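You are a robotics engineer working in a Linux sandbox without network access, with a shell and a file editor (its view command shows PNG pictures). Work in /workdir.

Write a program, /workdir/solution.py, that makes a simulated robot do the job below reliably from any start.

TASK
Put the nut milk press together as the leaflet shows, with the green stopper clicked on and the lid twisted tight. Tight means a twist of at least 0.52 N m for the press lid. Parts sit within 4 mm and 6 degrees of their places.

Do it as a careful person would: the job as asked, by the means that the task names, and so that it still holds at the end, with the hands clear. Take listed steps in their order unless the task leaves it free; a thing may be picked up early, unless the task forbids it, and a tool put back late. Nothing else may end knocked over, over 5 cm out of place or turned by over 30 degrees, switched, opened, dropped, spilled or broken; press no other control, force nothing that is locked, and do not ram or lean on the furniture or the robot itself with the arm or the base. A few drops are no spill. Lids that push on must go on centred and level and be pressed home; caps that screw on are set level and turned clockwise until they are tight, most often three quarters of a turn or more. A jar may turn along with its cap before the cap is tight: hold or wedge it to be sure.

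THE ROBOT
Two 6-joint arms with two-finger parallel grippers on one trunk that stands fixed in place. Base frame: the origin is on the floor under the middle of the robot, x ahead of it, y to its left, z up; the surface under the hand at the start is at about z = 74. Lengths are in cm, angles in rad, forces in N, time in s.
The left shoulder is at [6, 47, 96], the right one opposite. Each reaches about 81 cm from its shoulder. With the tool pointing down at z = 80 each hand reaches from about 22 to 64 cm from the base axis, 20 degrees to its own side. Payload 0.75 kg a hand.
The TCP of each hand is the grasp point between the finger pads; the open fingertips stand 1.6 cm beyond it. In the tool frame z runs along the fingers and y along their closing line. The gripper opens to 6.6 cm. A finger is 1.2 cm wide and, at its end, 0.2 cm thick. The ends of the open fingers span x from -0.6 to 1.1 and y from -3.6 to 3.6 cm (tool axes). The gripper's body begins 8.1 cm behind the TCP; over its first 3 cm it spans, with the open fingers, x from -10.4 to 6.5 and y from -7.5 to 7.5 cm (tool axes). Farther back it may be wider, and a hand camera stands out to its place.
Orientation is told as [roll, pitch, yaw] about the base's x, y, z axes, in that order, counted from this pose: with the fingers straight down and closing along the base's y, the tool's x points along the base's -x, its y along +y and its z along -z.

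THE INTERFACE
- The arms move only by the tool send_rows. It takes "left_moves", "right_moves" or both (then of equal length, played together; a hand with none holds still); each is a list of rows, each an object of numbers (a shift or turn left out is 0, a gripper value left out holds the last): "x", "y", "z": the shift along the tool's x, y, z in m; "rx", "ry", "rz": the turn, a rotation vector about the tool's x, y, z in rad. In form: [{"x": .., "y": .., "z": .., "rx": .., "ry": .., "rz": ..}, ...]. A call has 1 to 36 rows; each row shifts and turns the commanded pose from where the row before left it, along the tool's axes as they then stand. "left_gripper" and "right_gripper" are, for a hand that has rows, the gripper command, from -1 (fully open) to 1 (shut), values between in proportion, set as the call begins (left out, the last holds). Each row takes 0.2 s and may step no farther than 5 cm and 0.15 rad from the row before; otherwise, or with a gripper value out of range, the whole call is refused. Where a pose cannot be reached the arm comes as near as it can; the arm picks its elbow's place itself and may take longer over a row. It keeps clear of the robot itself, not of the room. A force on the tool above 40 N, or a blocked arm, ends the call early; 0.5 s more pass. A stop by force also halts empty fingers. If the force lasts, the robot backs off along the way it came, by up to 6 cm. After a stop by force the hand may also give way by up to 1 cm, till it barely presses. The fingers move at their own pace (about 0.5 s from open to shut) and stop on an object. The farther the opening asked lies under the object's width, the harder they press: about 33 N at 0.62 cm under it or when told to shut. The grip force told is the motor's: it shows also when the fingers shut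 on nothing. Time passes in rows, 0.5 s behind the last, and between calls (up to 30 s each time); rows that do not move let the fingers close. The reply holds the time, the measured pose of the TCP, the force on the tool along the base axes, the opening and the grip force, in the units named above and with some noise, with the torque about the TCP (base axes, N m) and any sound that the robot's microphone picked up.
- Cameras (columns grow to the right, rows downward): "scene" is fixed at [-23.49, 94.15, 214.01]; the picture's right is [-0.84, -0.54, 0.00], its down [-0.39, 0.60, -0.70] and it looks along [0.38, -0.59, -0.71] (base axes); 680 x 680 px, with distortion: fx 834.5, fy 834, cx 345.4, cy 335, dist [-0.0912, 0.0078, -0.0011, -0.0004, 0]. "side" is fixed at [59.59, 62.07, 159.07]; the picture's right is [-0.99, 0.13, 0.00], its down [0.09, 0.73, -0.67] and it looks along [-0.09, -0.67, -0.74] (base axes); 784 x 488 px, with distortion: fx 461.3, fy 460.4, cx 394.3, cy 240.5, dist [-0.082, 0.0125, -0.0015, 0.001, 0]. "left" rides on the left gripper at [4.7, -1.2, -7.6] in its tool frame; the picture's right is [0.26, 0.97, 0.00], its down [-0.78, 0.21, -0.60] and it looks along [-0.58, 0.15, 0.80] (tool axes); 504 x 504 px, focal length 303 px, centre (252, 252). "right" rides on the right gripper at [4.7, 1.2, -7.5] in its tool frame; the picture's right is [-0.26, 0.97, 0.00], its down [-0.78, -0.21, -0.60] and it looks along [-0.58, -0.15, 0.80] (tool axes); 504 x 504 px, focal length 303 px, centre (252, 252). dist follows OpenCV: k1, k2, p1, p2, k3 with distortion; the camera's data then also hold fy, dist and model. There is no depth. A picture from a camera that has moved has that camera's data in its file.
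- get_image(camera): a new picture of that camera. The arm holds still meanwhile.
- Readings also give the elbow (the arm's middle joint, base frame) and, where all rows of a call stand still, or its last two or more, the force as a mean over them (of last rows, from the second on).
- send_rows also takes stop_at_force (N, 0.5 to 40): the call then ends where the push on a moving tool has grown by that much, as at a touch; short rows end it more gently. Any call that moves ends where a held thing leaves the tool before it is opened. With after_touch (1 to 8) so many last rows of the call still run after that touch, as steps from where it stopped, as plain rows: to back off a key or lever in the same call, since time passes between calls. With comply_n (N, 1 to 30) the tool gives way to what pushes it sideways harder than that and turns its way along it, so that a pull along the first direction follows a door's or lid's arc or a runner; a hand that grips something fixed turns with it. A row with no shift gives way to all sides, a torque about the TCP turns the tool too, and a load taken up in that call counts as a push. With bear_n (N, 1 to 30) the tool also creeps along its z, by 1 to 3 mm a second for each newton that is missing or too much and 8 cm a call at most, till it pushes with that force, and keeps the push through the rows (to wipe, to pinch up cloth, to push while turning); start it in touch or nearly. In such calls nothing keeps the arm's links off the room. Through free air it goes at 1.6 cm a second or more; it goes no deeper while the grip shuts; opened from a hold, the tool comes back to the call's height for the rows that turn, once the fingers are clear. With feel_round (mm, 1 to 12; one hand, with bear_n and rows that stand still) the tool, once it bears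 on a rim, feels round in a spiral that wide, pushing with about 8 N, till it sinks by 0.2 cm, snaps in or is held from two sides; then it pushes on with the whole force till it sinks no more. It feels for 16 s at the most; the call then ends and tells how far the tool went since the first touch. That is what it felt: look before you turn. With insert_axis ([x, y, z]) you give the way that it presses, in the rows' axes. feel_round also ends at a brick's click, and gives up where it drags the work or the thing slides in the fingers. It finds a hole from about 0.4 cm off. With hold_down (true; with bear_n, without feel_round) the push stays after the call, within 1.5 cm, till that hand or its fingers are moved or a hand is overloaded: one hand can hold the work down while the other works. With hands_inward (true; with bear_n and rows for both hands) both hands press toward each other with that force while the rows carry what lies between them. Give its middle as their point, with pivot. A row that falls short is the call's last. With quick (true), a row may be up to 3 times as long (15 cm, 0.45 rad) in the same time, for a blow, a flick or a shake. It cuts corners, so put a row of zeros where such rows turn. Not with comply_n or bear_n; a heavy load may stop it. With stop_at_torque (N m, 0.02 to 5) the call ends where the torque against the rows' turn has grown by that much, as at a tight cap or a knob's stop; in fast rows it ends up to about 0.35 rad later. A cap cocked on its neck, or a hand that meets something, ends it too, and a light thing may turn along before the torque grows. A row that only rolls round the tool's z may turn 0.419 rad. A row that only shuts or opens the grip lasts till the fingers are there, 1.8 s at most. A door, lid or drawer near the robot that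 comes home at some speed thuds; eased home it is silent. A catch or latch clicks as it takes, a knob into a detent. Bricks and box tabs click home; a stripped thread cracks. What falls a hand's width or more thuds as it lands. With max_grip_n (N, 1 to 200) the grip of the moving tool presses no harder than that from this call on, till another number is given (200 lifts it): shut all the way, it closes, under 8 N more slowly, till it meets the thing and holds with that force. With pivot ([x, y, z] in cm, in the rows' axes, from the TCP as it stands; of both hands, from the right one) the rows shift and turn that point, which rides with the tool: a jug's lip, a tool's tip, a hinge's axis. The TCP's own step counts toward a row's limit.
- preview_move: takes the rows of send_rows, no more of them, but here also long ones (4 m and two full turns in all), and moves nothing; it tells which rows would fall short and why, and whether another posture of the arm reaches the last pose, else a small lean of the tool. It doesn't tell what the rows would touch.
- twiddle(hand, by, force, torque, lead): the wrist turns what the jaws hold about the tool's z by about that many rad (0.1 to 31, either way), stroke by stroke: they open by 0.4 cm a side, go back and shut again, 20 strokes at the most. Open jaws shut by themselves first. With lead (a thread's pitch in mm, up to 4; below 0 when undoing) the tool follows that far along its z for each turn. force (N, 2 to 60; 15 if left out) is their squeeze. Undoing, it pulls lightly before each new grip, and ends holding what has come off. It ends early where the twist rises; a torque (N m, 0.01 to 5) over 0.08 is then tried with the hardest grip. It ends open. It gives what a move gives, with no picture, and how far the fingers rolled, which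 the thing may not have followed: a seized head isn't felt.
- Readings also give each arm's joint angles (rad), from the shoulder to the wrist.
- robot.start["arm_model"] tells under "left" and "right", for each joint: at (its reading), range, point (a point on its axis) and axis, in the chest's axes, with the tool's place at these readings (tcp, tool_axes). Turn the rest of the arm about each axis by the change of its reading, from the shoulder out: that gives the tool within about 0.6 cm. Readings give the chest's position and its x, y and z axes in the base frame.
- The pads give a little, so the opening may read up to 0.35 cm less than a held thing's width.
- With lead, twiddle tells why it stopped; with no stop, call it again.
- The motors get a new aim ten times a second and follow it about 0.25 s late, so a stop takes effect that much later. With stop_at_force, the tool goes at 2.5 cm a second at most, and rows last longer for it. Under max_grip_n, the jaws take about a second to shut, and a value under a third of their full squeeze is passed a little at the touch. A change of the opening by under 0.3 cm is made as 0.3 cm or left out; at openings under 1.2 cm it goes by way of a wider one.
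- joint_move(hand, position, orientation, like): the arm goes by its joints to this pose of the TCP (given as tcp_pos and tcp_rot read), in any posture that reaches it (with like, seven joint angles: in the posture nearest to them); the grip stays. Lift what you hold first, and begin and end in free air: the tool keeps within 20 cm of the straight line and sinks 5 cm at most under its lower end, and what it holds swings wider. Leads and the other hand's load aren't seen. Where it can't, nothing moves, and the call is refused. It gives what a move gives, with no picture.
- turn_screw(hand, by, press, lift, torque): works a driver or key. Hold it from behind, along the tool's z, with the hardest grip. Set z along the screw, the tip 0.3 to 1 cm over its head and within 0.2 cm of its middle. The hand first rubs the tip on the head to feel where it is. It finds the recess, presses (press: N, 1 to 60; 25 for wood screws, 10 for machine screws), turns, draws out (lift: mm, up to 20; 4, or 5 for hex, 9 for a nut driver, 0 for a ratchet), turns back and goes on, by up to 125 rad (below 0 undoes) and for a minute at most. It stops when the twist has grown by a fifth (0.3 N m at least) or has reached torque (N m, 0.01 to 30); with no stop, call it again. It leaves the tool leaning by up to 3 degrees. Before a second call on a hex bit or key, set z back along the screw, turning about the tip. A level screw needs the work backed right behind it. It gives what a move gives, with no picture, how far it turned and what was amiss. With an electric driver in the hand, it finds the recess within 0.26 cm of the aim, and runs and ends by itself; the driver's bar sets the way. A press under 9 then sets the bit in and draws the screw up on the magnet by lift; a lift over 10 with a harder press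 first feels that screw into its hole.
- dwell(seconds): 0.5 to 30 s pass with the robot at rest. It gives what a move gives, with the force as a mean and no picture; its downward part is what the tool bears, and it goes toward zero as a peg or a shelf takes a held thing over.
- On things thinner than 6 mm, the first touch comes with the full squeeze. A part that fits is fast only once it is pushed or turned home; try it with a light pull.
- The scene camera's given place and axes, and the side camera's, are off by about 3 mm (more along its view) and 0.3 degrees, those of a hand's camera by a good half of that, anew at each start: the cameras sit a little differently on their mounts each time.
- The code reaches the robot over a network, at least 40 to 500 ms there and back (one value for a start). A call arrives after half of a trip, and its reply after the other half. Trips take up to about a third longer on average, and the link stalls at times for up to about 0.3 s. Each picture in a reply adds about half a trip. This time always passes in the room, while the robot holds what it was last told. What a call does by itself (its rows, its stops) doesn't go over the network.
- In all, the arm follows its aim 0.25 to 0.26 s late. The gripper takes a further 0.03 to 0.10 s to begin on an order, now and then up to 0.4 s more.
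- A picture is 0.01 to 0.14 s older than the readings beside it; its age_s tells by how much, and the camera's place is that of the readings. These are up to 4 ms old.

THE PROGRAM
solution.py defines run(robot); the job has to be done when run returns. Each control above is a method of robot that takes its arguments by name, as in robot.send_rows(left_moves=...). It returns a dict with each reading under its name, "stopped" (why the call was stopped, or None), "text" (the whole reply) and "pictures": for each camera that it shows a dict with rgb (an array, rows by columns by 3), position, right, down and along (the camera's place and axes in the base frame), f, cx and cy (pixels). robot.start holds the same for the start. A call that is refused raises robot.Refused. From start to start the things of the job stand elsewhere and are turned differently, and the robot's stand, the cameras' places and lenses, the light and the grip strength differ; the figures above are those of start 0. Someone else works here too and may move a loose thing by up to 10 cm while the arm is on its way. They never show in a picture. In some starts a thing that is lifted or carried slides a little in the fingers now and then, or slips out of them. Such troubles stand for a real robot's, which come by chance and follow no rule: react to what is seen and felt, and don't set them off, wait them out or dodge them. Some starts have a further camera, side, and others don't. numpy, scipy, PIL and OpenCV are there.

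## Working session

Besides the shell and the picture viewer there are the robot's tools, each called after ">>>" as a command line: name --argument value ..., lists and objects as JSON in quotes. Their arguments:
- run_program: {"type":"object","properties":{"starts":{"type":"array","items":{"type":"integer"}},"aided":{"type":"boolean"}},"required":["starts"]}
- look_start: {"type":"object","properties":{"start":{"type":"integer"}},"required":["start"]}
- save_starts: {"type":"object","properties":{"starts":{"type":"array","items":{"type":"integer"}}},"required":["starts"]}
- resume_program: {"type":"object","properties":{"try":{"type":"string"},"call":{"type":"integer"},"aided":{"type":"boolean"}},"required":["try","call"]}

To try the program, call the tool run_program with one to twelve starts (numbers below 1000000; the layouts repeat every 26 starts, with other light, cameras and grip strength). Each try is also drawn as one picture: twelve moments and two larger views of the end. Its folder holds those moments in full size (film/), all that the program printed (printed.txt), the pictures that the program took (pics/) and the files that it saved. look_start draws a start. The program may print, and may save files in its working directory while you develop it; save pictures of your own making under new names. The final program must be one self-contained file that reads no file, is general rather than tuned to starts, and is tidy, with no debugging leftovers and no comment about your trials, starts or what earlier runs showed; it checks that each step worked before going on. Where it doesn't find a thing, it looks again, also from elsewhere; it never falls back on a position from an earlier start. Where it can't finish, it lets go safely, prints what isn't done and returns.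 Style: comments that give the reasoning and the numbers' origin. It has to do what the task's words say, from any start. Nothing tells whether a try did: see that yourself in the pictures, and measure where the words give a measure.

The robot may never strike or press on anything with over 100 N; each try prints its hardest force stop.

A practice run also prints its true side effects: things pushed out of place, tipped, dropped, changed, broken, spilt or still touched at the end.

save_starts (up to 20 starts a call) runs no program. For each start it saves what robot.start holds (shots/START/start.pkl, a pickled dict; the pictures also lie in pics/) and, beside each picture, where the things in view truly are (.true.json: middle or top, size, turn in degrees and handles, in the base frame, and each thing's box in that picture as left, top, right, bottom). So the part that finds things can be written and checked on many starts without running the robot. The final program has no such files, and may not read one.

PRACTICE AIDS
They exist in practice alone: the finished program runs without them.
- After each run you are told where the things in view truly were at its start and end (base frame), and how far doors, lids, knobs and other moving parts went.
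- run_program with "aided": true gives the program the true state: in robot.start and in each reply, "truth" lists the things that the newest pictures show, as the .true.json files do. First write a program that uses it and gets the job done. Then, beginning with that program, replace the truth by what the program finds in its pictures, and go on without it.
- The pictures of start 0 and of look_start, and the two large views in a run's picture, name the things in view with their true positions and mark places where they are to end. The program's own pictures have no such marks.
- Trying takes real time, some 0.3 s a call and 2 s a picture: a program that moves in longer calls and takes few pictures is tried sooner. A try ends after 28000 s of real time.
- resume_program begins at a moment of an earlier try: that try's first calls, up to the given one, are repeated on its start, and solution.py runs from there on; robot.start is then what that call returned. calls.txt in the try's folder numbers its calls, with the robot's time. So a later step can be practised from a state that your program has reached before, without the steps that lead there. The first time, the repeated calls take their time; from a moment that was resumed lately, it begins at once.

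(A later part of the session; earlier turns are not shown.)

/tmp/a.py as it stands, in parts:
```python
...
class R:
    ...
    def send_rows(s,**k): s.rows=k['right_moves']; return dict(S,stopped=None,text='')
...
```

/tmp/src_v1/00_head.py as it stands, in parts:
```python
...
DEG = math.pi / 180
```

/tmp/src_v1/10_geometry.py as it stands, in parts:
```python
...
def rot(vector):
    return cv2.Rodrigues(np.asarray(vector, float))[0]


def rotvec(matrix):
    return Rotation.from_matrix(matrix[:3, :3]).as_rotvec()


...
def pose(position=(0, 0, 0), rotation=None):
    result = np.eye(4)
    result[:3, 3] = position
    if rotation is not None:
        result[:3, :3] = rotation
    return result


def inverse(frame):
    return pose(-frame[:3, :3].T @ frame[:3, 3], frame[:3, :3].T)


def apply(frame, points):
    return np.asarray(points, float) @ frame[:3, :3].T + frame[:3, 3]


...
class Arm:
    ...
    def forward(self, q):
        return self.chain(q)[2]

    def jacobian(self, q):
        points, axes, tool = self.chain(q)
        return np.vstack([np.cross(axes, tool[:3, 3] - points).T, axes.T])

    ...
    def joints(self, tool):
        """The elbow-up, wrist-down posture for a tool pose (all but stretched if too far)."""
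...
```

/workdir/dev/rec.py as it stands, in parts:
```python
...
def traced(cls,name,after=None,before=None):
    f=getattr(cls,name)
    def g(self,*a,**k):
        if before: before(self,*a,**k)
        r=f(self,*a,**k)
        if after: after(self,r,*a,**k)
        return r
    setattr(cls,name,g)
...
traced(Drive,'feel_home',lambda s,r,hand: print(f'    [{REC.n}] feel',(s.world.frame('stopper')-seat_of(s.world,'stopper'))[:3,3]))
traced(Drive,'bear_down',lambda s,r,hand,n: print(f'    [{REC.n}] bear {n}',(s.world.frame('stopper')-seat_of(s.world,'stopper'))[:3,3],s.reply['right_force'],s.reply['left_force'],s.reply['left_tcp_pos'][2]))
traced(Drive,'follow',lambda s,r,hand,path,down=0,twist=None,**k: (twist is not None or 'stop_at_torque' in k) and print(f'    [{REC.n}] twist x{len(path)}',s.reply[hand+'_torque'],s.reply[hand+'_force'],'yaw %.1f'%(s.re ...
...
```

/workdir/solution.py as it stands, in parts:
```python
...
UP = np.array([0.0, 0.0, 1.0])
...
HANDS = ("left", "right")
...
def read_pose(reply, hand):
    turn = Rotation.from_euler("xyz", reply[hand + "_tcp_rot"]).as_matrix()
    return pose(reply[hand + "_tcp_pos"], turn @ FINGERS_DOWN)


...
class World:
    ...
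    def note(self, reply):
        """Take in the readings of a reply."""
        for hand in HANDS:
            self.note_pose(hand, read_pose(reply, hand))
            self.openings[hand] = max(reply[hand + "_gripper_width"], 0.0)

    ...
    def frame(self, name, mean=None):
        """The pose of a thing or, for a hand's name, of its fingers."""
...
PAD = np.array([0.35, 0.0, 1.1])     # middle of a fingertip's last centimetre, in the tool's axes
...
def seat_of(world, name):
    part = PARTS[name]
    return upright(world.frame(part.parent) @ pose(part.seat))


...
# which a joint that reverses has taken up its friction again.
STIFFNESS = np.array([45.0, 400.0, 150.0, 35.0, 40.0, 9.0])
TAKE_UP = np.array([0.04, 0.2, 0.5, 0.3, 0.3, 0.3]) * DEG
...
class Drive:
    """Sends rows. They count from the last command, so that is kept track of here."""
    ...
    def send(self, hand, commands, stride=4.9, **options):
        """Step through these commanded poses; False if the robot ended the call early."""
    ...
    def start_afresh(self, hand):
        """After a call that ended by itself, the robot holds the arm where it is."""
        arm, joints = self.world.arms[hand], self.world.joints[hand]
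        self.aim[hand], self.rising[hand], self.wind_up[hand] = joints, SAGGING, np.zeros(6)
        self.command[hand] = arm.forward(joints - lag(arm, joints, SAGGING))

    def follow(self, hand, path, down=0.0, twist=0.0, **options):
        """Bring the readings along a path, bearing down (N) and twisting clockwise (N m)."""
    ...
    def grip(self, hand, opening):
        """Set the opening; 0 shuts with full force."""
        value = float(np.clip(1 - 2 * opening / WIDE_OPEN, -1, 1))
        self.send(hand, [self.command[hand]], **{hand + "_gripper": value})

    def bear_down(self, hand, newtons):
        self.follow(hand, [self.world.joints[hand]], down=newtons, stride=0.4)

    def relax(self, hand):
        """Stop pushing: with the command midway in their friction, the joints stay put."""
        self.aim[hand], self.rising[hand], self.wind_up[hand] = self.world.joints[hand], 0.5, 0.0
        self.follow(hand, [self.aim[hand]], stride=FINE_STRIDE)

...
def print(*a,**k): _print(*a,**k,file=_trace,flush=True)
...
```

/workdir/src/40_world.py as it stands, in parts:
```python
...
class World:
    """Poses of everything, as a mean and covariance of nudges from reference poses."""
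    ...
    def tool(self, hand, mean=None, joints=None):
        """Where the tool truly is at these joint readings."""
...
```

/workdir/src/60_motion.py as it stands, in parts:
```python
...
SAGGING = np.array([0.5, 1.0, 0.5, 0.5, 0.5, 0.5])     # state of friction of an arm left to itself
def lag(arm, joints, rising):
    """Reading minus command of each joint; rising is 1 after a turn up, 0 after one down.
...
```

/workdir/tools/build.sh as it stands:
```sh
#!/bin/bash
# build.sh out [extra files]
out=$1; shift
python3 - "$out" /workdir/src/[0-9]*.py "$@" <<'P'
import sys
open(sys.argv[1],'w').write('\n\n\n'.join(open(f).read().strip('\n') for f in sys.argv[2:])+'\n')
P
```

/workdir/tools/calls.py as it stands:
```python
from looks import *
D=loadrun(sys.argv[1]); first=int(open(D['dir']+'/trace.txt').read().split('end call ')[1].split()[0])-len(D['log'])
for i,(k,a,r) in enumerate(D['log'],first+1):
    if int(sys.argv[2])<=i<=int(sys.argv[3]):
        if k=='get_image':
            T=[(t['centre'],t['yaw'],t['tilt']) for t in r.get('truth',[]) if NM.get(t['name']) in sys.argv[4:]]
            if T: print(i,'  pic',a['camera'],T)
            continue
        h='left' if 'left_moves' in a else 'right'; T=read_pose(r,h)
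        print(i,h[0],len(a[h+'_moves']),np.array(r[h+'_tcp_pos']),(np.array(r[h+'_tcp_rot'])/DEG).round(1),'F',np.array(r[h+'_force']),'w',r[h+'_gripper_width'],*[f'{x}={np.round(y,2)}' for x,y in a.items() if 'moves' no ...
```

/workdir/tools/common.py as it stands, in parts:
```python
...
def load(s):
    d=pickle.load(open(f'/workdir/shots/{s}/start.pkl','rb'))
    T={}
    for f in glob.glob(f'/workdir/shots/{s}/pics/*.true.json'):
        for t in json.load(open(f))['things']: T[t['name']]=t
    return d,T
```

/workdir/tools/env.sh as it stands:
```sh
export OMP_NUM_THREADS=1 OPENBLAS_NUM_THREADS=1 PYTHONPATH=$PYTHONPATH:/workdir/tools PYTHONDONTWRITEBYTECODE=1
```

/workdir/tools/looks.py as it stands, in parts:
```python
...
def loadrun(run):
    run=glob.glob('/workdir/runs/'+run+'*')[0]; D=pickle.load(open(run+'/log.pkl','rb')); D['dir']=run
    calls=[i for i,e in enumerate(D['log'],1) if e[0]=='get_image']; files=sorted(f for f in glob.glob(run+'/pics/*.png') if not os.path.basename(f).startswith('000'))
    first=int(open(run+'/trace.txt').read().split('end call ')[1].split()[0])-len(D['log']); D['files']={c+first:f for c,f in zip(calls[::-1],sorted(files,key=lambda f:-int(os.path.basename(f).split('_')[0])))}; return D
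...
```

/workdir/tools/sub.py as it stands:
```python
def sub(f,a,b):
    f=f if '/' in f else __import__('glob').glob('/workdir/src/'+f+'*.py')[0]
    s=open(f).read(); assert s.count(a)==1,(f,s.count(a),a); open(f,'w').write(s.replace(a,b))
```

```bash
cd /workdir && for s in 1 3; do echo "### $s"; sed 's/  */ /g' runs/016_start$s/trace.txt | sed -n '/== stopper/,$p' | grep -v "settle x[12] " | sed -n '8,48p' | cut -c1-170; done
```

```text
### 1
 [117 t212 L32] refine stopper 0.62 stopper: err [-0.35 -0.32 -0.23] tilt 1.9/4 | 
 [119] lower [ 0.04 -0.07 -0.03] [1.1, -0.7, 1.7] h -11.81
 plan stopper: right cost 7.4 heading 90 lean 40 side 1 last True
 [128 t230 L33] refine stopper 0.84 stopper: err [-0.54 -0.31 -0.03] tilt 0.0/0 | 
 [131 t233 L34] refine stopper 0.96 stopper: err [-0.45 -0.27 -0.05] tilt 0.0/0 | 
 [135] grip right 1.44 F 33.1
 [137 t243 L35] refine stopper 0.64 stopper: err [-0.36 -0.25 -0.05] tilt 2.3/1 | 
 [141 t252 L36] refine stopper 0.87 stopper: err [-0.31 -0.26 -0.08] tilt 2.1/2 | bowl: err [-0.38 -0.35 0.06] tilt 0.3/0 yaw -89.5/-89.0
 [144 t256 L37] refine stopper 0.81 stopper: err [-0.26 -0.26 -0.05] tilt 0.4/1 | bowl: err [-0.38 -0.35 0.07] tilt 0.3/0 yaw -89.5/-89.0
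 [145] grip left 0.00 F 25.9
 [147 t262 L38] refine bowl 0.52 bowl: err [-0.38 -0.33 0.06] tilt 0.3/0 yaw -89.5/-89.0 | 
 [149] lower [-0.02 0.01 0.01] [1.3, -0.6, 2.5] 
 [151] lower [-0. -0.03 -0.03] [0.6, 0.5, 1.4] h 0.73
 !! call 152 ['the right went: [-0.04, 0.01, -0.02]']
 [152] feel [0.08 0.11 0.11]
 [153] bear 10 [-0.26 -0.05 0.07] [7.5, 6.3, 13.6] [1.9, -1.5, 5.5] 88.13
 [154] bear 17 [-0.56 -0.32 -0.3 ] [17.5, 15.7, 17.7] [-0.2, 0.5, 5.7] 88.14
 !! call 155 ['stopped in row 7 (right hand): the force on the tool passed its limit at 41 N (the readings are from after the stop)']
 [155] bear 24 [-0.82 -0.65 -0.43] [-2.0, -1.7, 2.5] [-1.7, 1.7, 0.5] 88.16
 !! call 156 ['stopped in row 17 (right hand): the held thing left the tool']
 [156] bear 30 [-2.75 -2.92 -4.68] [0.0, 0.5, 2.3] [-0.7, 0.7, -0.2] 88.28
 [167 t311 L39] refine bowl 0.56 bowl: err [-0.33 -0.35 0.04] tilt 0.3/0 yaw -90.1/-90.0 | base: err [-0.28 -0.33 0.02] tilt 0.0/0
 SEAT bowl True [ 0.06 0.07 -0.01] true [55.6, 13.1, 87.5]
 [169 t311 L40] refine stopper 0.96 stopper: err [-0.35 -0.4 -0.04] tilt 0.8/0 | bowl: err [-0.32 -0.35 0.04] tilt 0.2/0 yaw -90.0/-90.0
 SEAT stopper True [-0.02 -0.06 0.17] true [55.6, 4.2, 87.1]
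Fitting the stopper: the stopper does not sit as it should.
 [181 t327 L41] refine bowl 0.60 bowl: err [-0.33 -0.36 0.06] tilt 0.1/0 yaw -90.1/-90.0 | base: err [-0.28 -0.33 0.01] tilt 0.0/0
 SEAT bowl True [0.06 0.07 0.01] true [55.6, 13.1, 87.5]
 [185 t335 L42] refine stopper 0.92 stopper: err [-0.39 -0.4 -0.06] tilt 0.8/0 | bowl: err [-0.36 -0.36 0.04] tilt 0.0/0 yaw -90.1/-90.0
 SEAT stopper True [ 0. -0.04 0.14] true [55.6, 4.2, 87.1]
 plan stopper: right cost 7.0 heading 45 lean 45 side 1 last True
 [189 t340 L43] refine stopper 0.78 stopper: err [-0.4 -0.38 -0.06] tilt 1.2/0 | 
 [192 t344 L44] refine stopper 0.65 stopper: err [-0.36 -0.4 -0.06] tilt 1.0/0 | 
 [195] grip right 1.65 F 33.1
 [197 t350 L45] refine stopper 0.91 stopper: err [-0.25 -0.35 0.04] tilt 0.7/1 | 
 [201 t354 L46] refine stopper 0.80 stopper: err [-0.31 -0.33 0. ] tilt 0.2/0 | bowl: err [-0.27 -0.28 0.04] tilt 0.1/0 yaw -89.8/-89.0
 [204 t357 L47] refine stopper 0.83 stopper: err [-0.28 -0.31 0.06] tilt 0.1/1 | bowl: err [-0.28 -0.28 0.04] tilt 0.2/0 yaw -89.7/-89.0
 [205] grip left 0.00 F 25.8
 [207 t363 L48] refine bowl 0.39 bowl: err [-0.29 -0.27 0.03] tilt 0.2/0 yaw -89.6/-89.0 | 
 [209] lower [-0.03 -0.08 0.02] [0.8, 0.3, 6.1] 
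 [212] settle x3 [-0.02 -0.05 -0.02]
### 3
 [115 t224 L30] refine stopper 0.69 stopper: err [ 0.09 0.04 -0.16] tilt 0.8/4 | 
 [117] lower [-0.06 0.27 -0.07] [-1.7, 3.7, 4.8] h -11.85
 plan stopper: right cost 5.7 heading 90 lean 35 side 1 last True
 [126 t245 L31] refine stopper 0.97 stopper: err [-0.1 -0.26 -0.01] tilt 0.0/0 | 
 [129 t248 L32] refine stopper 0.96 stopper: err [-0.05 -0.17 -0.02] tilt 0.0/0 | 
 [133] settle x4 [-0.19 -0. -0.03]
 [135] grip right 1.44 F 31.1
 [137 t264 L33] refine stopper 0.64 stopper: err [ 0.06 -0.04 -0.06] tilt 1.9/0 | 
 [141 t273 L34] refine stopper 0.89 stopper: err [-0.01 -0. -0.04] tilt 1.4/2 | bowl: err [ 0.03 -0.09 0.05] tilt 0.3/0 yaw -90.2/-90.0
 [144 t278 L35] refine stopper 0.88 stopper: err [ 0.02 -0.02 -0.04] tilt 0.1/0 | bowl: err [ 0.04 -0.08 0.05] tilt 0.3/0 yaw -90.2/-90.0
 [145] grip left 0.00 F 24.0
 [147 t284 L36] refine bowl 0.63 bowl: err [ 0.04 -0.07 0.04] tilt 0.3/0 yaw -90.2/-90.0 | 
 [149] lower [-0.08 -0.01 0.04] [-0.5, -0.7, 1.5] 
 [151] lower [ 0.03 -0.06 0. ] [0.9, -0.3, 1.9] h 0.76
 !! call 152 ['the right went: [0.05, 0.16, -0.6]', 'stopped in row 2 (right hand): it sank ']
 [152] feel [0.14 0.14 0.07]
 [153] bear 10 [-0.24 -0.1 0.07] [3.6, 3.7, 12.6] [-0.1, -0.4, 2.4] 88.23
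 [154] bear 17 [-0.46 -0.25 0.08] [22.5, 21.8, 10.4] [-0.3, 0.7, 3.7] 88.27
 !! call 155 ['stopped in row 6 (right hand): the held thing left the tool']
 [155] bear 24 [-1.43 -1.77 -0.85] [-0.7, 0.1, 2.5] [-0.9, 0.8, 0.0] 88.35
 [156] bear 30 [-4.23 -3.4 -3.73] [-6.2, -5.4, 26.5] [0.3, 0.1, 0.0] 88.36
 [167 t325 L37] refine bowl 0.55 bowl: err [ 0.06 -0.06 0.02] tilt 0.2/0 yaw -89.4/-89.0 | base: err [ 0.07 -0.05 0. ] tilt 0.0/0
 SEAT bowl True [ 0. -0. -0.01] true [55.5, 8.0, 87.5]
 [169 t325 L38] refine stopper 0.82 stopper: err [ 0.06 0. -0.03] tilt 0.8/0 | bowl: err [ 0.05 -0.05 0.01] tilt 0.2/0 yaw -89.3/-89.0
 SEAT stopper True [-0. 0.04 0.22] true [55.6, -0.9, 87.1]
Fitting the stopper: the stopper does not sit as it should.
 [181 t344 L39] refine bowl 0.59 bowl: err [ 0.07 -0.06 0. ] tilt 0.3/0 yaw -89.2/-89.0 | base: err [ 0.06 -0.05 -0. ] tilt 0.0/0
 SEAT bowl True [ 0.02 0. -0.03] true [55.5, 8.0, 87.5]
 [185 t352 L40] refine stopper 0.98 stopper: err [ 0.07 -0.06 -0.06] tilt 0.3/0 | bowl: err [ 0.09 -0.07 -0.01] tilt 0.1/0 yaw -89.4/-89.0
 SEAT stopper True [-0.01 0. 0.22] true [55.6, -0.9, 87.1]
 plan stopper: right cost 4.8 heading 45 lean 35 side 1 last True
 [189 t358 L41] refine stopper 0.93 stopper: err [ 0.06 -0.07 -0.05] tilt 0.5/0 | 
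 [192 t363 L42] refine stopper 0.82 stopper: err [ 0.06 -0.05 -0.04] tilt 0.6/0 | 
 [195] grip right 1.68 F 31.3
 [197 t371 L43] refine stopper 0.73 stopper: err [ 0.06 0.01 -0.04] tilt 0.3/0 | 
 [201 t376 L44] refine stopper 0.88 stopper: err [0.01 0.03 0.04] tilt 0.4/1 | bowl: err [ 0.07 0.03 -0.01] tilt 0.1/0 yaw -89.3/-89.0
 [205 t384 L45] refine stopper 0.87 stopper: err [ 0.06 -0.02 -0.06] tilt 0.2/1 | bowl: err [ 0.07 0.03 -0.01] tilt 0.1/0 yaw -89.3/-89.0
 [206] grip left 0.00 F 24.5
 [208 t391 L46] refine bowl 0.50 bowl: err [ 0.05 0.03 -0.01] tilt 0.1/0 yaw -89.2/-89.0 | 
 [210] lower [ 0.09 -0.02 -0.04] [0.0, -0.5, 4.0] 
 [215] settle x5 [ 0.04 0.07 -0.02]
```

```bash
cd /workdir && cat > dev/exp7.py <<'E'
def run(robot):
    np.set_printoptions(suppress=True, linewidth=200, precision=2)
    r=robot.start; T=read_pose(r,'right'); keys=set(r)
    def tr(tag,r):
        t={x['name']:x for x in robot.get_image(camera='right').get('truth',[])}
        print(tag,r['time'],np.array(r['right_tcp_pos'])-T[:3,3],r['right_force'],'L',r['left_tcp_pos'][2],r['left_force'][2],[(t[k]['centre'],t[k]['tilt']) for k in('spout stopper','press bowl','milk press motor base') if k in t],[l[:60] for l in r['text'].splitlines() if l.startswith(('heard','stopped'))])
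    tr('start',r)
    for n in (8,13,18,23,28):
        r=robot.send_rows(right_moves=[{}]*5,bear_n=n,insert_axis=(-UP@T[:3,:3]).tolist()); tr(n,r)
        if 'heard' in r['text'] or r['stopped']: break
E
tools/build.sh solution.py dev/exp7.py; echo "### 2"; sed 's/  */ /g' runs/016_start2/trace.txt | sed -n '/feel/,$p' | grep -v "settle x[12] " | grep -v "cage" | head -60 | cut -c1-170
```

```text
### 2
 [157] feel [-0.18 -0.22 0.13]
 [158] bear 10 [-0.25 -0.26 0.12] [8.5, 9.9, 16.4] [0.8, -0.3, 4.0] 88.47
 [159] bear 17 [-0.29 -0.25 0.11] [15.0, 13.1, 19.6] [0.5, 0.7, 4.8] 88.49
 !! call 160 ['heard: snap', 'stopped in row 4 (right hand): the force on the tool passed its limit at 40 N (the readings are from after the stop)']
 [160] bear 24 [-0.64 -0.4 -0.3 ] [-3.6, -2.2, -2.6] [-1.9, 1.3, -0.3] 88.52
 [171 t354 L39] refine bowl 0.59 bowl: err [-0.19 -0.04 0.01] tilt 0.3/0 yaw -90.4/-91.0 | base: err [-0.2 -0.01 -0. ] tilt 0.0/0
 SEAT bowl True [ 0.02 -0.02 -0.02] true [55.5, -2.0, 87.5]
 [173 t354 L40] refine stopper 0.80 stopper: err [-0.14 -0.1 -0.02] tilt 0.2/0 | bowl: err [-0.19 -0.02 0.01] tilt 0.3/0 yaw -90.5/-91.0
 SEAT stopper True [ 0.02 -0.08 0.04] true [55.4, -10.9, 86.9]
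 [183] grip left 0.36 F 33.3
 [196] lower [0.16 0.04 0.13] [5.3, -5.4, 0.4] h 6.05
 [197] lower [0.11 0.04 0.24] [1.0, -1.1, 1.6] h 4.96
 [198] lower [ 0.09 0.06 -0.64] [1.1, -1.1, 1.8] h 2.87
 [199] lower [ 0.01 0.11 -0.76] [1.8, -1.4, 1.0] h 1.55
 [200] lower [ 0.05 0.12 -0.56] [0.2, -0.8, 1.3] h 1.45
== strainer call 206 t 415 cpu 74
 plan strainer: right cost 2.7 heading 0 lean 35 side 1 last True
 [210 t424 L47] refine strainer 0.69 strainer: err [-0.22 -0.01 0.02] tilt 0.0/0 | 
 [213 t428 L48] refine strainer 0.54 strainer: err [-0.22 -0.02 0.02] tilt 0.1/0 | 
 [216] grip right 1.00 F 33.2
 [218 t436 L49] refine strainer 0.34 strainer: err [-0.24 -0.34 0.03] tilt 6.2/8 | 
 !! call 220 ['stopped in row 7 (right hand): the held thing left the tool']
Fitting the strainer: the right arm's move ended early (stopped in row 7 (right hand): the held thing left the tool; the commanded pose is now the measured one).
 [233 t459 L50] search strainer 0.00 | 
 [237 t465 L51] search strainer 0.00 | 
 [242 t472 L52] search strainer 0.00 | 
 [247 t480 L53] search strainer 0.00 | 
 [251 t488 L54] search strainer 0.00 | 
 [256 t496 L55] search strainer 0.00 | 
 [261 t505 L56] search strainer 0.00 | 
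Fitting the strainer: the strainer is nowhere to be seen.
 [274 t524 L57] search strainer 0.00 | 
 [279 t532 L58] search strainer 0.00 | 
 [284 t540 L59] search strainer 0.00 | 
 [288 t547 L60] search strainer 0.00 | 
 [293 t556 L61] search strainer 0.00 | 
 [298 t564 L62] search strainer 0.00 | 
Fitting the strainer: the strainer is nowhere to be seen.
 [311 t582 L63] search strainer 0.00 | 
 [316 t590 L64] search strainer 0.00 | 
 [321 t598 L65] search strainer 0.00 | 
 [325 t606 L66] search strainer 0.00 | 
 [330 t614 L67] search strainer 0.00 | 
 [335 t623 L68] search strainer 0.00 | 
Fitting the strainer: the strainer is nowhere to be seen.
 [348 t641 L69] search strainer 0.00 | 
 [353 t649 L70] search strainer 0.00 | 
 [358 t657 L71] search strainer 0.00 | 
 [362 t664 L72] search strainer 0.00 | 
 [367 t673 L73] search strainer 0.00 | 
 [372 t681 L74] search strainer 0.00 | 
Fitting the strainer: the strainer is nowhere to be seen.
Traceback (most recent call last):
 File "solution.py", line 2031, in run
 try: job.run()
 ~~~~~~~^^
 File "solution.py", line 1952, in run
 self.fit(name)
 ~~~~~~~~^^^^^^
 File "solution.py", line 1991, in g
```

>>> resume_program --try "016_start3" --call 152 --aided true

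```text
start 3: the program ran to its end; ended at 308 s after 11 calls; force stops 0; side effects: press bowl is still touched; press stopper is still touched; picture: runs/017_start3/film.png
truly, at the start (base frame, cm): milk cup middle [44.1, -33.1, 78.2], turned -85.0 degrees; pulp cup middle [42.7, 46.3, 78.2], turned -85.0 degrees; press bowl middle [62.4, 39.6, 77.9], turned -85.0 degrees; wiper cage middle [46.6, 36.1, 77.4], turned -85.0 degrees; cone strainer middle [61.8, -17.0, 77.6], turned -85.0 degrees; auger middle [63.9, -30.4, 78.1], turned -85.0 degrees; pusher middle [54.0, -31.2, 77.7], turned -85.0 degrees; spout stopper middle [54.8, 29.3, 75.5], turned -85.0 degrees; press lid middle [48.4, -19.2, 77.8], turned -85.0 degrees; milk press motor base middle [55.5, 8.0, 80.6], turned -90.0 degrees; milk press fittings tray middle [53.8, -23.7, 74.5], turned -85.0 degrees
truly, at the end (base frame, cm): milk cup middle [55.7, -2.4, 79.2], turned -25.0 degrees; pulp cup middle [55.6, 18.4, 79.2], turned -144.0 degrees; press bowl middle [55.5, 8.2, 87.5], turned -89.0 degrees; wiper cage middle [46.6, 36.1, 77.4], turned -85.0 degrees; cone strainer middle [61.8, -17.0, 77.6], turned -85.0 degrees; auger middle [63.9, -30.4, 78.1], turned -85.0 degrees; pusher middle [54.0, -31.2, 77.7], turned -85.0 degrees; spout stopper middle [55.8, -0.7, 87.0], turned -172.0 degrees; press lid middle [48.4, -19.2, 77.8], turned -85.0 degrees; milk press motor base middle [55.5, 8.0, 80.6], turned -90.0 degrees; milk press parts tray middle [53.9, 38.8, 74.5], turned -85.0 degrees; milk press fittings tray middle [53.8, -23.7, 74.5], turned -85.0 degrees; milk press leaflet middle [82.4, 6.2, 87.3], turned -89.0 degrees
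truly, parts that move: brown gift box lid flap turns from 90 (shut) to 0 (open) degrees: 0 at the start, 0 to 0 on the way, 0 at the end; brown gift box lid turns from 90 (shut) to 0 (open) degrees: 0 at the start, 0 to 0 on the way, 0 at the end; brown gift box left lid wing turns from 90 (shut) to 0 (open) degrees: 0 at the start, 0 to 0 on the way, 0 at the end; brown gift box right lid wing turns from 90 (shut) to 0 (open) degrees: 0 at the start, 0 to 0 on the way, 0 at the end
start 295.8 [0. 0. 0.] [-5.3, -4.6, 2.8] L 88.19 1.5 [([55.7, -0.8, 87.0], 0), ([55.5, 8.1, 87.5], 0), ([55.5, 8.0, 80.6], 0)] ['stopped in row 2 (right hand): it sank and bears again, or i']
8 298.1 [ 0.05  0.07 -0.03] [-9.5, -8.8, 13.7] L 88.2 0.2 [([55.7, -0.7, 87.0], 0), ([55.5, 8.2, 87.5], 0), ([55.5, 8.0, 80.6], 0)] []
13 300.5 [ 0.06  0.07 -0.04] [-10.5, -9.9, 13.1] L 88.2 -0.1 [([55.8, -0.7, 87.0], 0), ([55.5, 8.2, 87.5], 0), ([55.5, 8.0, 80.6], 0)] []
18 302.8 [ 0.09  0.1  -0.1 ] [-16.3, -15.1, 16.3] L 88.2 -0.4 [([55.8, -0.7, 87.0], 2), ([55.5, 8.2, 87.5], 0), ([55.5, 8.0, 80.6], 0)] []
23 305.0 [ 0.28  0.24 -0.26] [-16.8, -16.3, 19.9] L 88.2 -0.3 [([55.8, -0.7, 87.0], 6), ([55.5, 8.2, 87.5], 0), ([55.5, 8.0, 80.6], 0)] []
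28 307.4 [ 0.53  0.51 -0.48] [-20.0, -17.7, 24.9] L 88.2 -0.5 [([55.8, -0.7, 87.0], 1), ([55.5, 8.2, 87.5], 0), ([55.5, 8.0, 80.6], 0)] []
```

```bash
cd /workdir && . tools/env.sh && cat > /tmp/t.py <<'E'
from looks import *
for run,calls in (('016_start0',[184,185,186]),('016_start1',[151,152,153,154]),('016_start2',[156,157,158,159]),('016_start3',[151,152,153,154]),('016_start0',[349,350,351,352]),('016_start0',[376,377,378,379])):
    D=loadrun(run); w=World(D['start']); arm=w.arms['right']; prev=None
    for c in calls:
        k,a,r=D['log'][c-1]; q=arm.joints(read_pose(r,'right')); J=arm.jacobian(q); W=np.r_[np.array(r['right_force'])/100,r['right_torque']]; tau=J.T@W
        T=np.eye(4)
        for m in a['right_moves']: T=T@pose(100*np.array([m['x'],m['y'],m['z']]),rot([m['rx'],m['ry'],m['rz']]))
        s=''
        if prev is not None and 'bear_n' not in a:
            new=cmd@T; dc=arm.joints(new)-arm.joints(cmd); cmd=new
            s=f'dcmd-dq {(dc-(q-prev[0]))/DEG} dtau {tau-prev[1]}'
        else: cmd=arm.forward(q-lag(arm,q,SAGGING))
        sig=np.array([.3,1.5,1,.1,.1,.05]); F=np.linalg.lstsq(J[:3].T/100/sig[:,None],tau/sig,rcond=None)[0]
        print(run[-1],c,'F',W[:3]*100,'M',W[3:],'Fls',F.round(1),s); prev=q,tau
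    print('   q',q/DEG)
E
python3 /tmp/t.py | sed 's/  */ /g'
```

```text
0 184 F [0.6 0.5 1.2] M [-0.06 0.07 0.01] Fls [0.2 0.2 1.1] 
0 185 F [2.5 4.4 9.8] M [-0.03 0.11 0.01] Fls [2. 4.2 9.9] 
0 186 F [10.2 9. 10.5] M [ 0.21 -0.2 -0.04] Fls [11.3 9.8 10.9] dcmd-dq [-0.1 1.29 0.72 -0.39 1.62 -0.26] dtau [-0.18 -1.49 -2.94 0.1 -2.18 0.03]
 q [ 30.63 43.07 58.88 5.12 66.24 -13.87]
1 151 F [0.6 0.5 1.4] M [-0.04 0.09 0.01] Fls [0.1 0.1 1.4] 
1 152 F [-5.1 -7. 4.3] M [ 0.03 -0.05 0.02] Fls [-4.8 -6.7 4.3] 
1 153 F [ 7.5 6.3 13.6] M [ 0.19 -0.24 0.03] Fls [ 8.9 7.7 13.7] dcmd-dq [-0.16 1.55 1.34 0.32 1.81 -0.3 ] dtau [ 0.1 -8.16 -7.95 -0.09 -4.17 -0.02]
1 154 F [17.5 15.7 17.7] M [ 0.35 -0.33 0.01] Fls [19.7 18. 17.8] dcmd-dq [ 0.28 0.31 1.47 -0.36 1. 0.37] dtau [-0.53 -4.12 -4.79 -0.08 -2.75 0.05]
 q [46.62 53.45 47.96 -2.08 36.97 5.59]
2 156 F [-0.6 -1.3 1. ] M [-0.09 0.08 0. ] Fls [-1.1 -1.7 1. ] 
2 157 F [-3.3 0.8 6.5] M [-0.11 0.14 0. ] Fls [-4. 0.2 6.5] 
2 158 F [ 8.5 9.9 16.4] M [ 0.14 -0.13 0.02] Fls [ 9.3 10.6 16.4] dcmd-dq [ 0.05 1.08 1.49 0.06 1.46 -0.13] dtau [ 0.22 -7.52 -7.75 -0.06 -3.85 0.01]
2 159 F [15. 13.1 19.6] M [ 0.24 -0.32 0.01] Fls [16.7 14.4 19.7] dcmd-dq [-0.17 0.49 1.16 0.16 0.7 0.12] dtau [-0.79 -2.7 -3.2 -0.29 -1.76 0.01]
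 q [37.17 42.7 60.48 -2.93 55.9 8.26]
3 151 F [ 0.9 -0.3 1.9] M [-0.05 0.06 0.01] Fls [ 0.5 -0.6 1.9] 
3 152 F [-5.4 -2.7 3.2] M [ 0.05 -0.02 -0.04] Fls [-5.2 -2.5 3.3] 
3 153 F [ 3.6 3.7 12.6] M [ 0.19 -0.17 -0.03] Fls [ 4.7 4.7 12.7] dcmd-dq [-0.04 1.57 1.21 -0.26 1.39 0.01] dtau [-0.94 -7.38 -6.56 -0.09 -3.07 -0.01]
3 154 F [22.5 21.8 10.4] M [ 0.3 -0.35 -0.07] Fls [24.6 23.6 10.5] dcmd-dq [0.13 0.58 1.08 0.04 1.74 0.11] dtau [ 0.25 -0.79 -5.47 0.09 -4.23 0. ]
 q [42.25 48.16 55.68 2.84 41.23 -4.98]
0 349 F [-1.5 -1.6 3. ] M [-0.08 -0.04 -0.05] Fls [-1.1 -1.4 2.4] 
0 350 F [ 5. 2.5 13.7] M [0.21 0.06 0.13] Fls [ 4.2 2.2 15.1] dcmd-dq [-0.01 0.77 1.47 -1.62 0.57 0.62] dtau [-0.34 -6.7 -5.88 1.48 -1.84 0.01]
0 351 F [6.7 5.5 4.1] M [ 0.22 -0.13 0.09] Fls [7. 5.9 4.7] dcmd-dq [-0.26 -1.57 -0.53 0.57 0.1 0.39] dtau [ 0.78 5.84 3.02 -0.76 0.11 -0.1 ]
0 352 F [9.2 6.9 3.9] M [ 0.15 -0.09 0.13] Fls [9.2 7.2 4.2] dcmd-dq [-0.01 0.14 0.02 0.49 -0.16 -0.2 ] dtau [-0.25 0.21 -0.46 -0.03 -0.4 -0.02]
 q [ 30. 34.94 68.1 39.45 46.45 -58.21]
0 376 F [-2.2 -2.5 3.6] M [0. 0.14 0.12] Fls [-3.3 -3. 4.1] 
0 377 F [ 8.3 5.8 15.2] M [0.38 0.36 0.53] Fls [ 4.6 4.3 18.4] dcmd-dq [ 0.01 0.97 1.77 -1.56 0.42 0.72] dtau [ 0.38 -7.12 -7.24 1.98 -2.48 -0.05]
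0 378 F [9.8 8.3 7.4] M [0.29 0.07 0.68] Fls [7.3 7.7 8.4] dcmd-dq [-0.98 -1.07 -0.4 0.56 0.02 1.93] dtau [ 0.81 4.69 2.37 -0.82 0.12 -0.32]
0 379 F [8.9 7.9 5.9] M [0.31 0.15 0.93] Fls [5.3 6.9 6.9] dcmd-dq [-0.14 -0.33 -0.46 -0.11 -0.07 1.29] dtau [ 0.41 1. 0.82 -0.17 0.49 -0.11]
 q [ 29.63 35.13 67.21 40.89 47.32 -60.35]
```

```bash
cd /workdir && . tools/env.sh && python3 - <<'E'
from sub import sub
sub('60','''STIFFNESS = np.array([45.0, 400.0, 150.0, 35.0, 40.0, 9.0])''','''STIFFNESS = np.array([45.0, 300.0, 280.0, 70.0, 140.0, 10.0])''')
sub('60','''    def bear_down(self, hand, newtons):
        self.follow(hand, [self.world.joints[hand]], down=newtons, stride=0.4)
''','''    def exert(self, hand, down, twist=0.0):
        """In touch, aim at a push straight down (N) with a clockwise twist (N m).

        A command that merely lies lower would also push this arm outward about
        as hard. So each joint is wound up by the torque that it still lacks.
        """
        arm, joints = self.world.arms[hand], self.world.joints[hand]
        torque = np.cross(arm.forward(joints)[:3, :3] @ PAD / 100, down * UP) + twist * UP
        lacking = np.r_[(down * UP - self.reply[hand + "_force"]) / 100, torque - self.reply[hand + "_torque"]]
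        command = arm.forward(arm.joints(self.command[hand]) - lacking @ arm.jacobian(joints) / STIFFNESS)
        return self.send(hand, [command] * 3, stride=0.4)     # rows at rest give a steadier reading
''')
sub('dev/rec.py',"traced(Drive,'bear_down',lambda s,r,hand,n: print(f'    [{REC.n}] bear {n}',(s.world.frame('stopper')-seat_of(s.world,'stopper'))[:3,3],s.reply['right_force'],s.reply['left_force'],s.reply['left_tcp_pos'][2]))",
"traced(Drive,'exert',lambda s,r,hand,n,tw=None: print(f'    [{REC.n}] exert {n}',s.reply[hand+'_force'],*(((s.world.frame('stopper')-seat_of(s.world,'stopper'))[:3,3],s.reply['left_force'][2],s.reply['left_tcp_pos'][2]) if tw is None else (round(tw,2),s.reply[hand+'_torque'],'yaw %.1f'%(s.reply[hand+'_tcp_rot'][2]/DEG)))))")
E
cat > dev/exp7.py <<'E'
def run(robot):
    import pickle,json
    np.set_printoptions(suppress=True, linewidth=200, precision=2)
    ck=pickle.load(open(json.load(open('/workdir/dev/cfg.json'))['resume'],'rb')); w=World(ck['start']); w.note(robot.start); d=Drive(robot,w)
    for h in HANDS: d.start_afresh(h)
    r=robot.start; T=read_pose(r,'right')
    def tr(tag,r):
        t={x['name']:x for x in robot.get_image(camera='right').get('truth',[])}
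        print(tag,np.array(r['right_tcp_pos'])-T[:3,3],r['right_force'],'L',r['left_tcp_pos'][2],r['left_force'][2],*[(t[k]['centre'],t[k]['tilt']) for k in('spout stopper','press bowl') if k in t],*[l[:60] for l in r['text'].splitlines() if l.startswith(('heard','stopped'))])
    tr('start',r)
    for n in (5,9,13,17,21,25,28,31,33):
        ok=d.exert('right',n); tr(n,d.reply)
        if d.sounds or not ok: break
    d.relax('right'); tr('relax',d.reply); d.grip('right',2.6); tr('open',d.reply)
E
echo '{"resume":"/workdir/runs/016_start3/ck_stopper.pkl"}' > dev/cfg.json; tools/build.sh solution.py dev/exp7.py
```

```text
(no output)
```

>>> resume_program --try "016_start3" --call 152 --aided true

```text
start 3: the program ran to its end; ended at 314 s after 15 calls; force stops 0; side effects: none; picture: runs/018_start3/film.png
truly, at the start (base frame, cm): milk cup middle [44.1, -33.1, 78.2], turned -85.0 degrees; pulp cup middle [42.7, 46.3, 78.2], turned -85.0 degrees; press bowl middle [62.4, 39.6, 77.9], turned -85.0 degrees; wiper cage middle [46.6, 36.1, 77.4], turned -85.0 degrees; cone strainer middle [61.8, -17.0, 77.6], turned -85.0 degrees; auger middle [63.9, -30.4, 78.1], turned -85.0 degrees; pusher middle [54.0, -31.2, 77.7], turned -85.0 degrees; spout stopper middle [54.8, 29.3, 75.5], turned -85.0 degrees; press lid middle [48.4, -19.2, 77.8], turned -85.0 degrees; milk press motor base middle [55.5, 8.0, 80.6], turned -90.0 degrees; milk press fittings tray middle [53.8, -23.7, 74.5], turned -85.0 degrees
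truly, at the end (base frame, cm): milk cup middle [55.7, -2.4, 79.2], turned -25.0 degrees; pulp cup middle [55.6, 18.4, 79.2], turned -144.0 degrees; press bowl middle [55.5, 8.0, 87.5], turned -89.0 degrees; wiper cage middle [46.6, 36.1, 77.4], turned -85.0 degrees; cone strainer middle [61.8, -17.0, 77.6], turned -85.0 degrees; auger middle [63.9, -30.4, 78.1], turned -85.0 degrees; pusher middle [54.0, -31.2, 77.7], turned -85.0 degrees; spout stopper middle [55.6, -0.9, 86.9], turned -174.0 degrees; press lid middle [48.4, -19.2, 77.8], turned -85.0 degrees; milk press motor base middle [55.5, 8.0, 80.6], turned -90.0 degrees; milk press fittings tray middle [53.8, -23.7, 74.5], turned -85.0 degrees; milk press parts tray middle [53.9, 38.8, 74.5], turned -85.0 degrees; milk press leaflet middle [82.4, 6.2, 87.3], turned -89.0 degrees
start [0. 0. 0.] [-5.3, -4.6, 2.8] L 88.19 1.5 ([55.7, -0.8, 87.0], 0) ([55.5, 8.1, 87.5], 0) stopped in row 2 (right hand): it sank and bears again, or i
5 [-0.01 -0.02  0.  ] [4.5, 2.4, 6.5] L 88.2 0.5 ([55.7, -0.8, 87.0], 0) ([55.5, 8.1, 87.5], 0)
9 [-0.04 -0.14  0.02] [-3.9, -1.5, 2.8] L 88.21 -0.4 ([55.7, -0.9, 87.0], 1) ([55.5, 8.1, 87.5], 0)
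13 [-0.06 -0.16 -0.02] [0.3, 0.1, 13.9] L 88.23 2.2 ([55.7, -0.9, 87.0], 0) ([55.5, 8.0, 87.5], 0)
17 [-0.07 -0.15 -0.03] [3.0, 1.1, 17.8] L 88.24 1.6 ([55.7, -0.9, 87.0], 1) ([55.5, 8.0, 87.5], 0)
21 [-0.04 -0.13 -0.15] [-0.5, 2.6, 20.9] L 88.28 2.7 ([55.7, -0.9, 86.9], 0) ([55.5, 8.0, 87.5], 0) heard: snap
relax [-0.11 -0.11 -0.14] [1.4, 1.7, 0.5] L 88.3 -0.2 ([55.6, -0.9, 86.9], 0) ([55.5, 8.0, 87.5], 0)
open [-0.1  -0.09 -0.07] [3.4, 2.8, -0.8] L 88.29 0.4 ([55.6, -0.9, 86.9], 0) ([55.5, 8.0, 87.5], 0)
```

```bash
cd /workdir && . tools/env.sh && python3 tools/calls.py 016_start2 212 232 strainer; python3 tools/calls.py 016_start0 262 276 strainer; RAW=1 COLS=3 python3 tools/looks.py 016_start2 49 50 && python3 - <<'E'
import cv2
i=cv2.imread('/tmp/o.png'); print(i.shape); cv2.imwrite('/tmp/o.png',i[:510,:1300])
E
```

```text
212 r 4 [ 62.37 -21.52  84.5 ] [  0.  -35.8  -0.2] F [-4.2 -1.9  1.3] w 2.56
213   pic right [([62.8, -26.6, 77.6], -89.0, 0)]
214 r 4 [ 62.3  -21.35  83.05] [  0.1 -36.3   0.1] F [-1.8 -2.   0.3] w 2.56
215 r 4 [ 62.11 -21.38  81.63] [ -0.1 -35.5   0.2] F [-1.  -0.6  1.2] w 2.56
216 r 1 [ 62.23 -21.44  81.66] [ -0.9 -35.8   1.3] F [-0.7  0.4  4.5] w 1.0 right_gripper=1.0
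217 r 3 [ 62.45 -21.63  85.1 ] [ -0.6 -36.3   0.7] F [ 1.1  0.9 -3.6] w 0.92
218   pic right [([63.0, -26.3, 80.4], -90.0, 8)]
219 l 14 [29.1  36.25 99.88] [  1.2 -20.8 -27.7] F [ 2.2 -2.  -0.2] w 6.6
220 r 23 [ 62.25 -21.7  100.29] [ -0.9 -35.9   1. ] F [ 0.9  0.8 -2. ] w 0.0
221 l 1 [29.05 36.27 99.83] [  1.4 -20.7 -27.7] F [ 1.2  0.2 -1. ] w 6.6
222 l 1 [29.05 36.27 99.84] [  1.4 -20.7 -27.7] F [ 1.6 -0.4 -0.7] w 6.6 left_gripper=-1.0
223 l 5 [ 28.9   36.26 104.01] [  1.4 -20.9 -27.6] F [ 0.1  0.  -2.1] w 6.6
224 l 1 [ 28.91  36.26 104.05] [  1.4 -20.9 -27.6] F [ 0.4 -0.3 -2. ] w 6.6 left_gripper=-1.0
225 r 2 [ 62.2  -21.74 100.58] [ -0.9 -35.6   0.9] F [-1.7 -0.6 -1. ] w 0.0
226 r 1 [ 62.29 -21.74 100.71] [ -0.9 -36.    0.8] F [2.8 2.  1. ] w 1.2 right_gripper=0.64
227 r 5 [ 62.27 -21.77 105.42] [ -0.3 -36.7   0.2] F [-5.9 -2.2 -1.9] w 1.2
228 r 1 [ 62.26 -21.77 105.41] [ -0.3 -36.6   0.2] F [1.3 0.3 0.9] w 6.6 right_gripper=-1.0
229 l 2 [ 29.05  36.38 100.07] [  1.5 -20.9 -27.8] F [-0.2 -0.1  1.5] w 6.6
230 r 14 [ 42.57 -30.89  91.85] [ -0.3 -30.3  20.4] F [ 2.9  0.8 -0.7] w 6.6
231   pic right [([63.1, -22.9, 78.4], -86.0, 72)]
232   pic scene [([63.1, -22.9, 78.4], -86.0, 72)]
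262 r 4 [ 62.39 -31.52  83.36] [  2.3 -26.2  10.9] F [ 0.4 -0.3  0.7] w 2.54
263 r 4 [ 62.14 -31.49  82.07] [  2.6 -26.3  10.6] F [-0.8 -0.4  1.9] w 2.54
264 r 1 [ 62.22 -31.48  82.  ] [  2.3 -26.7  11. ] F [-1.2 -0.5  4.1] w 0.97 right_gripper=1.0
265 r 3 [ 62.25 -31.48  85.03] [  2.6 -26.8  10.9] F [ 0.6 -0.1 -3.2] w 0.89
266   pic right [([63.5, -35.4, 80.1], -97.0, 6)]
267 r 22 [ 51.49  -4.74 100.57] [  2.1 -26.8  56.7] F [6.2 5.6 0.5] w 0.89
268   pic left [([55.2, -6.9, 95.5], -53.0, 7)]
269   pic right [([55.2, -6.9, 95.5], -53.0, 7)]
270 r 8 [ 51.31  -4.75 100.15] [ -4.8 -26.8  59.8] F [6.9 4.8 0.7] w 0.89
271   pic left [([55.5, -7.2, 95.6], -52.0, 1)]
272   pic right [([55.5, -7.2, 95.6], -52.0, 1)]
273 r 17 [51.4  -4.71 95.13] [ -5.1 -27.1  59.8] F [0.6 0.4 1. ] w 0.89
274 r 4 [51.37 -4.72 94.34] [ -5.1 -27.1  59.8] F [ 0.3 -0.9 -0.1] w 0.89
275 r 4 [51.36 -4.76 93.18] [ -5.2 -27.   59.8] F [-0.1 -0.2  0.2] w 0.89
276 r 1 [51.57 -4.99 93.02] [ -5.3 -26.7  59.8] F [-0.9 -1.6  1.3] w 1.89 right_gripper=0.42
(1360, 2352, 3)
```

View /tmp/o.png

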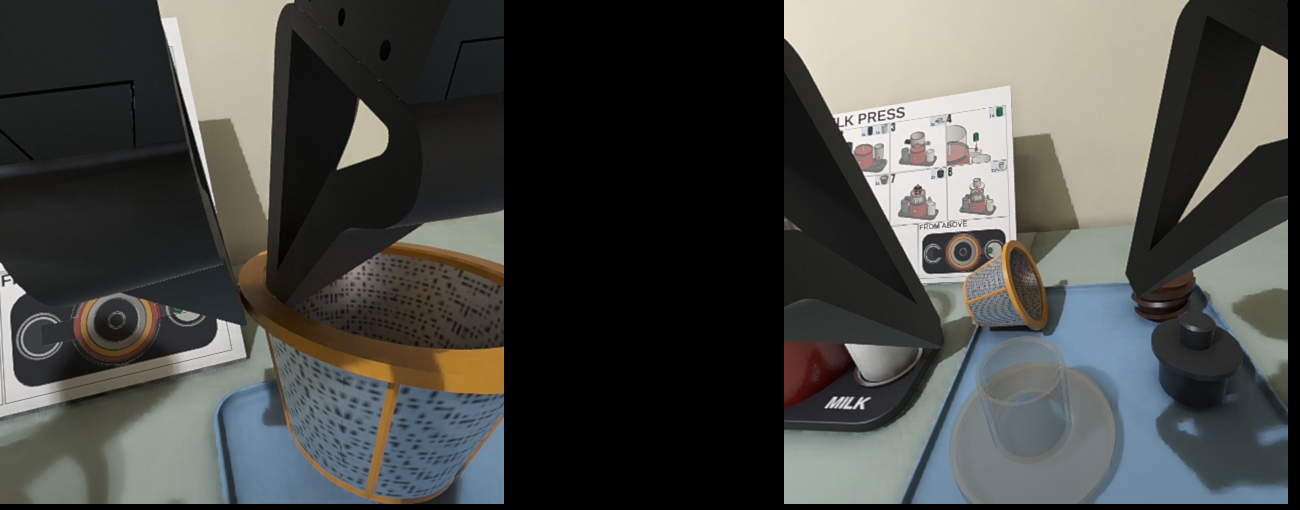

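```bash
cd /workdir && . tools/env.sh && cat > tools/slides.py <<'E'
from looks import *
for run in sys.argv[1:]:
  for d in sorted(glob.glob('/workdir/runs/'+run+'*')):
    D=pickle.load(open(d+'/log.pkl','rb')); w=World(D['start']); out=[]
    for i,L in enumerate(D['looks']):
        n=L['name']; h=L['after']['anchors'].get(n,(None,))[0]
        if not h: continue
        F=[]
        for k in('before','after'): w.__dict__.update(L[k]); F.append(inverse(w.tool(h))@w.frame(n))
        ch=F[1]@inverse(F[0]); s=w.tool(h)[:3,:3]@(apply(ch,PAD)-PAD); a=norm(rotvec(ch))/DEG
        if norm(s)>0.3 or a>5: out.append(f'L{i} {n} {s} {a:.0f}')
    print(d[14:],'|'.join(out),[(i,r['stopped'][11:17]) for i,(k,a,r) in enumerate(D['log'],1) if r['stopped'] and 'left the tool' in r['stopped']])
E
python3 tools/slides.py 015 016 | sed 's/  */ /g' | cut -c1-420; python3 tools/calls.py 015_start1 78 96 bowl | cut -c1-120
```

```text
015_start0 L52 stopper [0. 0.04 0.01] 8|L53 stopper [ 0.01 0.01 -0.02] 7|L56 stopper [-0.03 0.13 -0.29] 8 []
015_start1 L44 stopper [-0.14 -0.13 0.29] 3|L47 stopper [-0.51 -0.48 0.35] 2|L58 stopper [-0.38 -0.35 0.39] 4|L59 stopper [-0.35 -0.35 0.23] 1|L64 stopper [ 0.11 0.17 -0.03] 5|L75 stopper [ 0.08 0.06 -0.06] 5 [(80, 'row 4 ')]
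015_start2 []
015_start3 L50 stopper [ 0.1 0.16 -0. ] 16 []
016_start0 L58 strainer [-0.09 -0.03 -0.13] 6 []
016_start1 [(156, 'row 17'), (218, 'row 7 ')]
016_start2 L25 bowl [-0.27 -0. -0.32] 4|L49 strainer [-0.03 -0.2 -0.21] 6 [(220, 'row 7 ')]
016_start3 [(155, 'row 6 '), (220, 'row 6 '), (343, 'row 6 '), (405, 'row 6 ')]
78 l 3 [63.99 48.84 83.93] [  0.8 -14.7  -1.7] F [ 0.8  0.4 -5.1] w 0.28
79   pic left [([63.9, 43.6, 80.6], -90.0, 0)]
80 l 23 [64.13 48.83 91.75] [  0.5 -15.6  -1.6] F [ 0.2 -0.6 -2.9] w 0.0
81 r 1 [49.9  -2.53 89.07] [  4.1 -40.   40.2] F [1.6 0.4 0.3] w 6.61
82 r 1 [49.81 -2.41 89.05] [  4.4 -40.1  40.4] F [3.2 2.2 0.8] w 6.61 right_gripper=-1.0
83 r 5 [49.65 -2.4  92.31] [  4.5 -39.1  40.6] F [-0.2  1.  -1.6] w 6.61
84 r 1 [49.67 -2.41 92.39] [  4.5 -39.1  40.6] F [ 0.8  1.2 -2.2] w 6.61 right_gripper=-1.0
85 l 1 [64.13 48.83 91.76] [  0.5 -15.6  -1.6] F [0.8 0.1 0.5] w 0.0
86 l 1 [64.13 48.83 91.76] [  0.5 -15.6  -1.6] F [0.9 1.  0.7] w 1.19 left_gripper=0.64
87 l 5 [64.08 48.79 96.49] [  0.6 -16.2  -1.5] F [ 0.2 -0.5 -2.6] w 1.19
88 l 1 [64.14 48.82 96.88] [  0.6 -16.7  -1.5] F [ 5.3  0.4 -0.2] w 6.61 left_gripper=-1.0
89 r 14 [ 28.81 -35.98  99.77] [  2.  -21.4  21.9] F [1.7 2.1 0.9] w 6.61
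90 l 14 [43.46 42.29 92.01] [  0.9 -30.7  -5. ] F [ 2.7 -0.3 -0.5] w 6.61
91   pic left [([62.9, 44.9, 77.9], -94.0, 0)]
92   pic scene [([62.9, 44.9, 77.9], -94.0, 0)]
93   pic side [([62.9, 44.9, 77.9], -94.0, 0)]
94   pic scene [([62.9, 44.9, 77.9], -94.0, 0)]
95   pic side [([62.9, 44.9, 77.9], -94.0, 0)]
96 l 7 [56.04 50.25 87.25] [  0.8 -15.4  -1.4] F [-3.7  0.  -0.1] w 6.61
```

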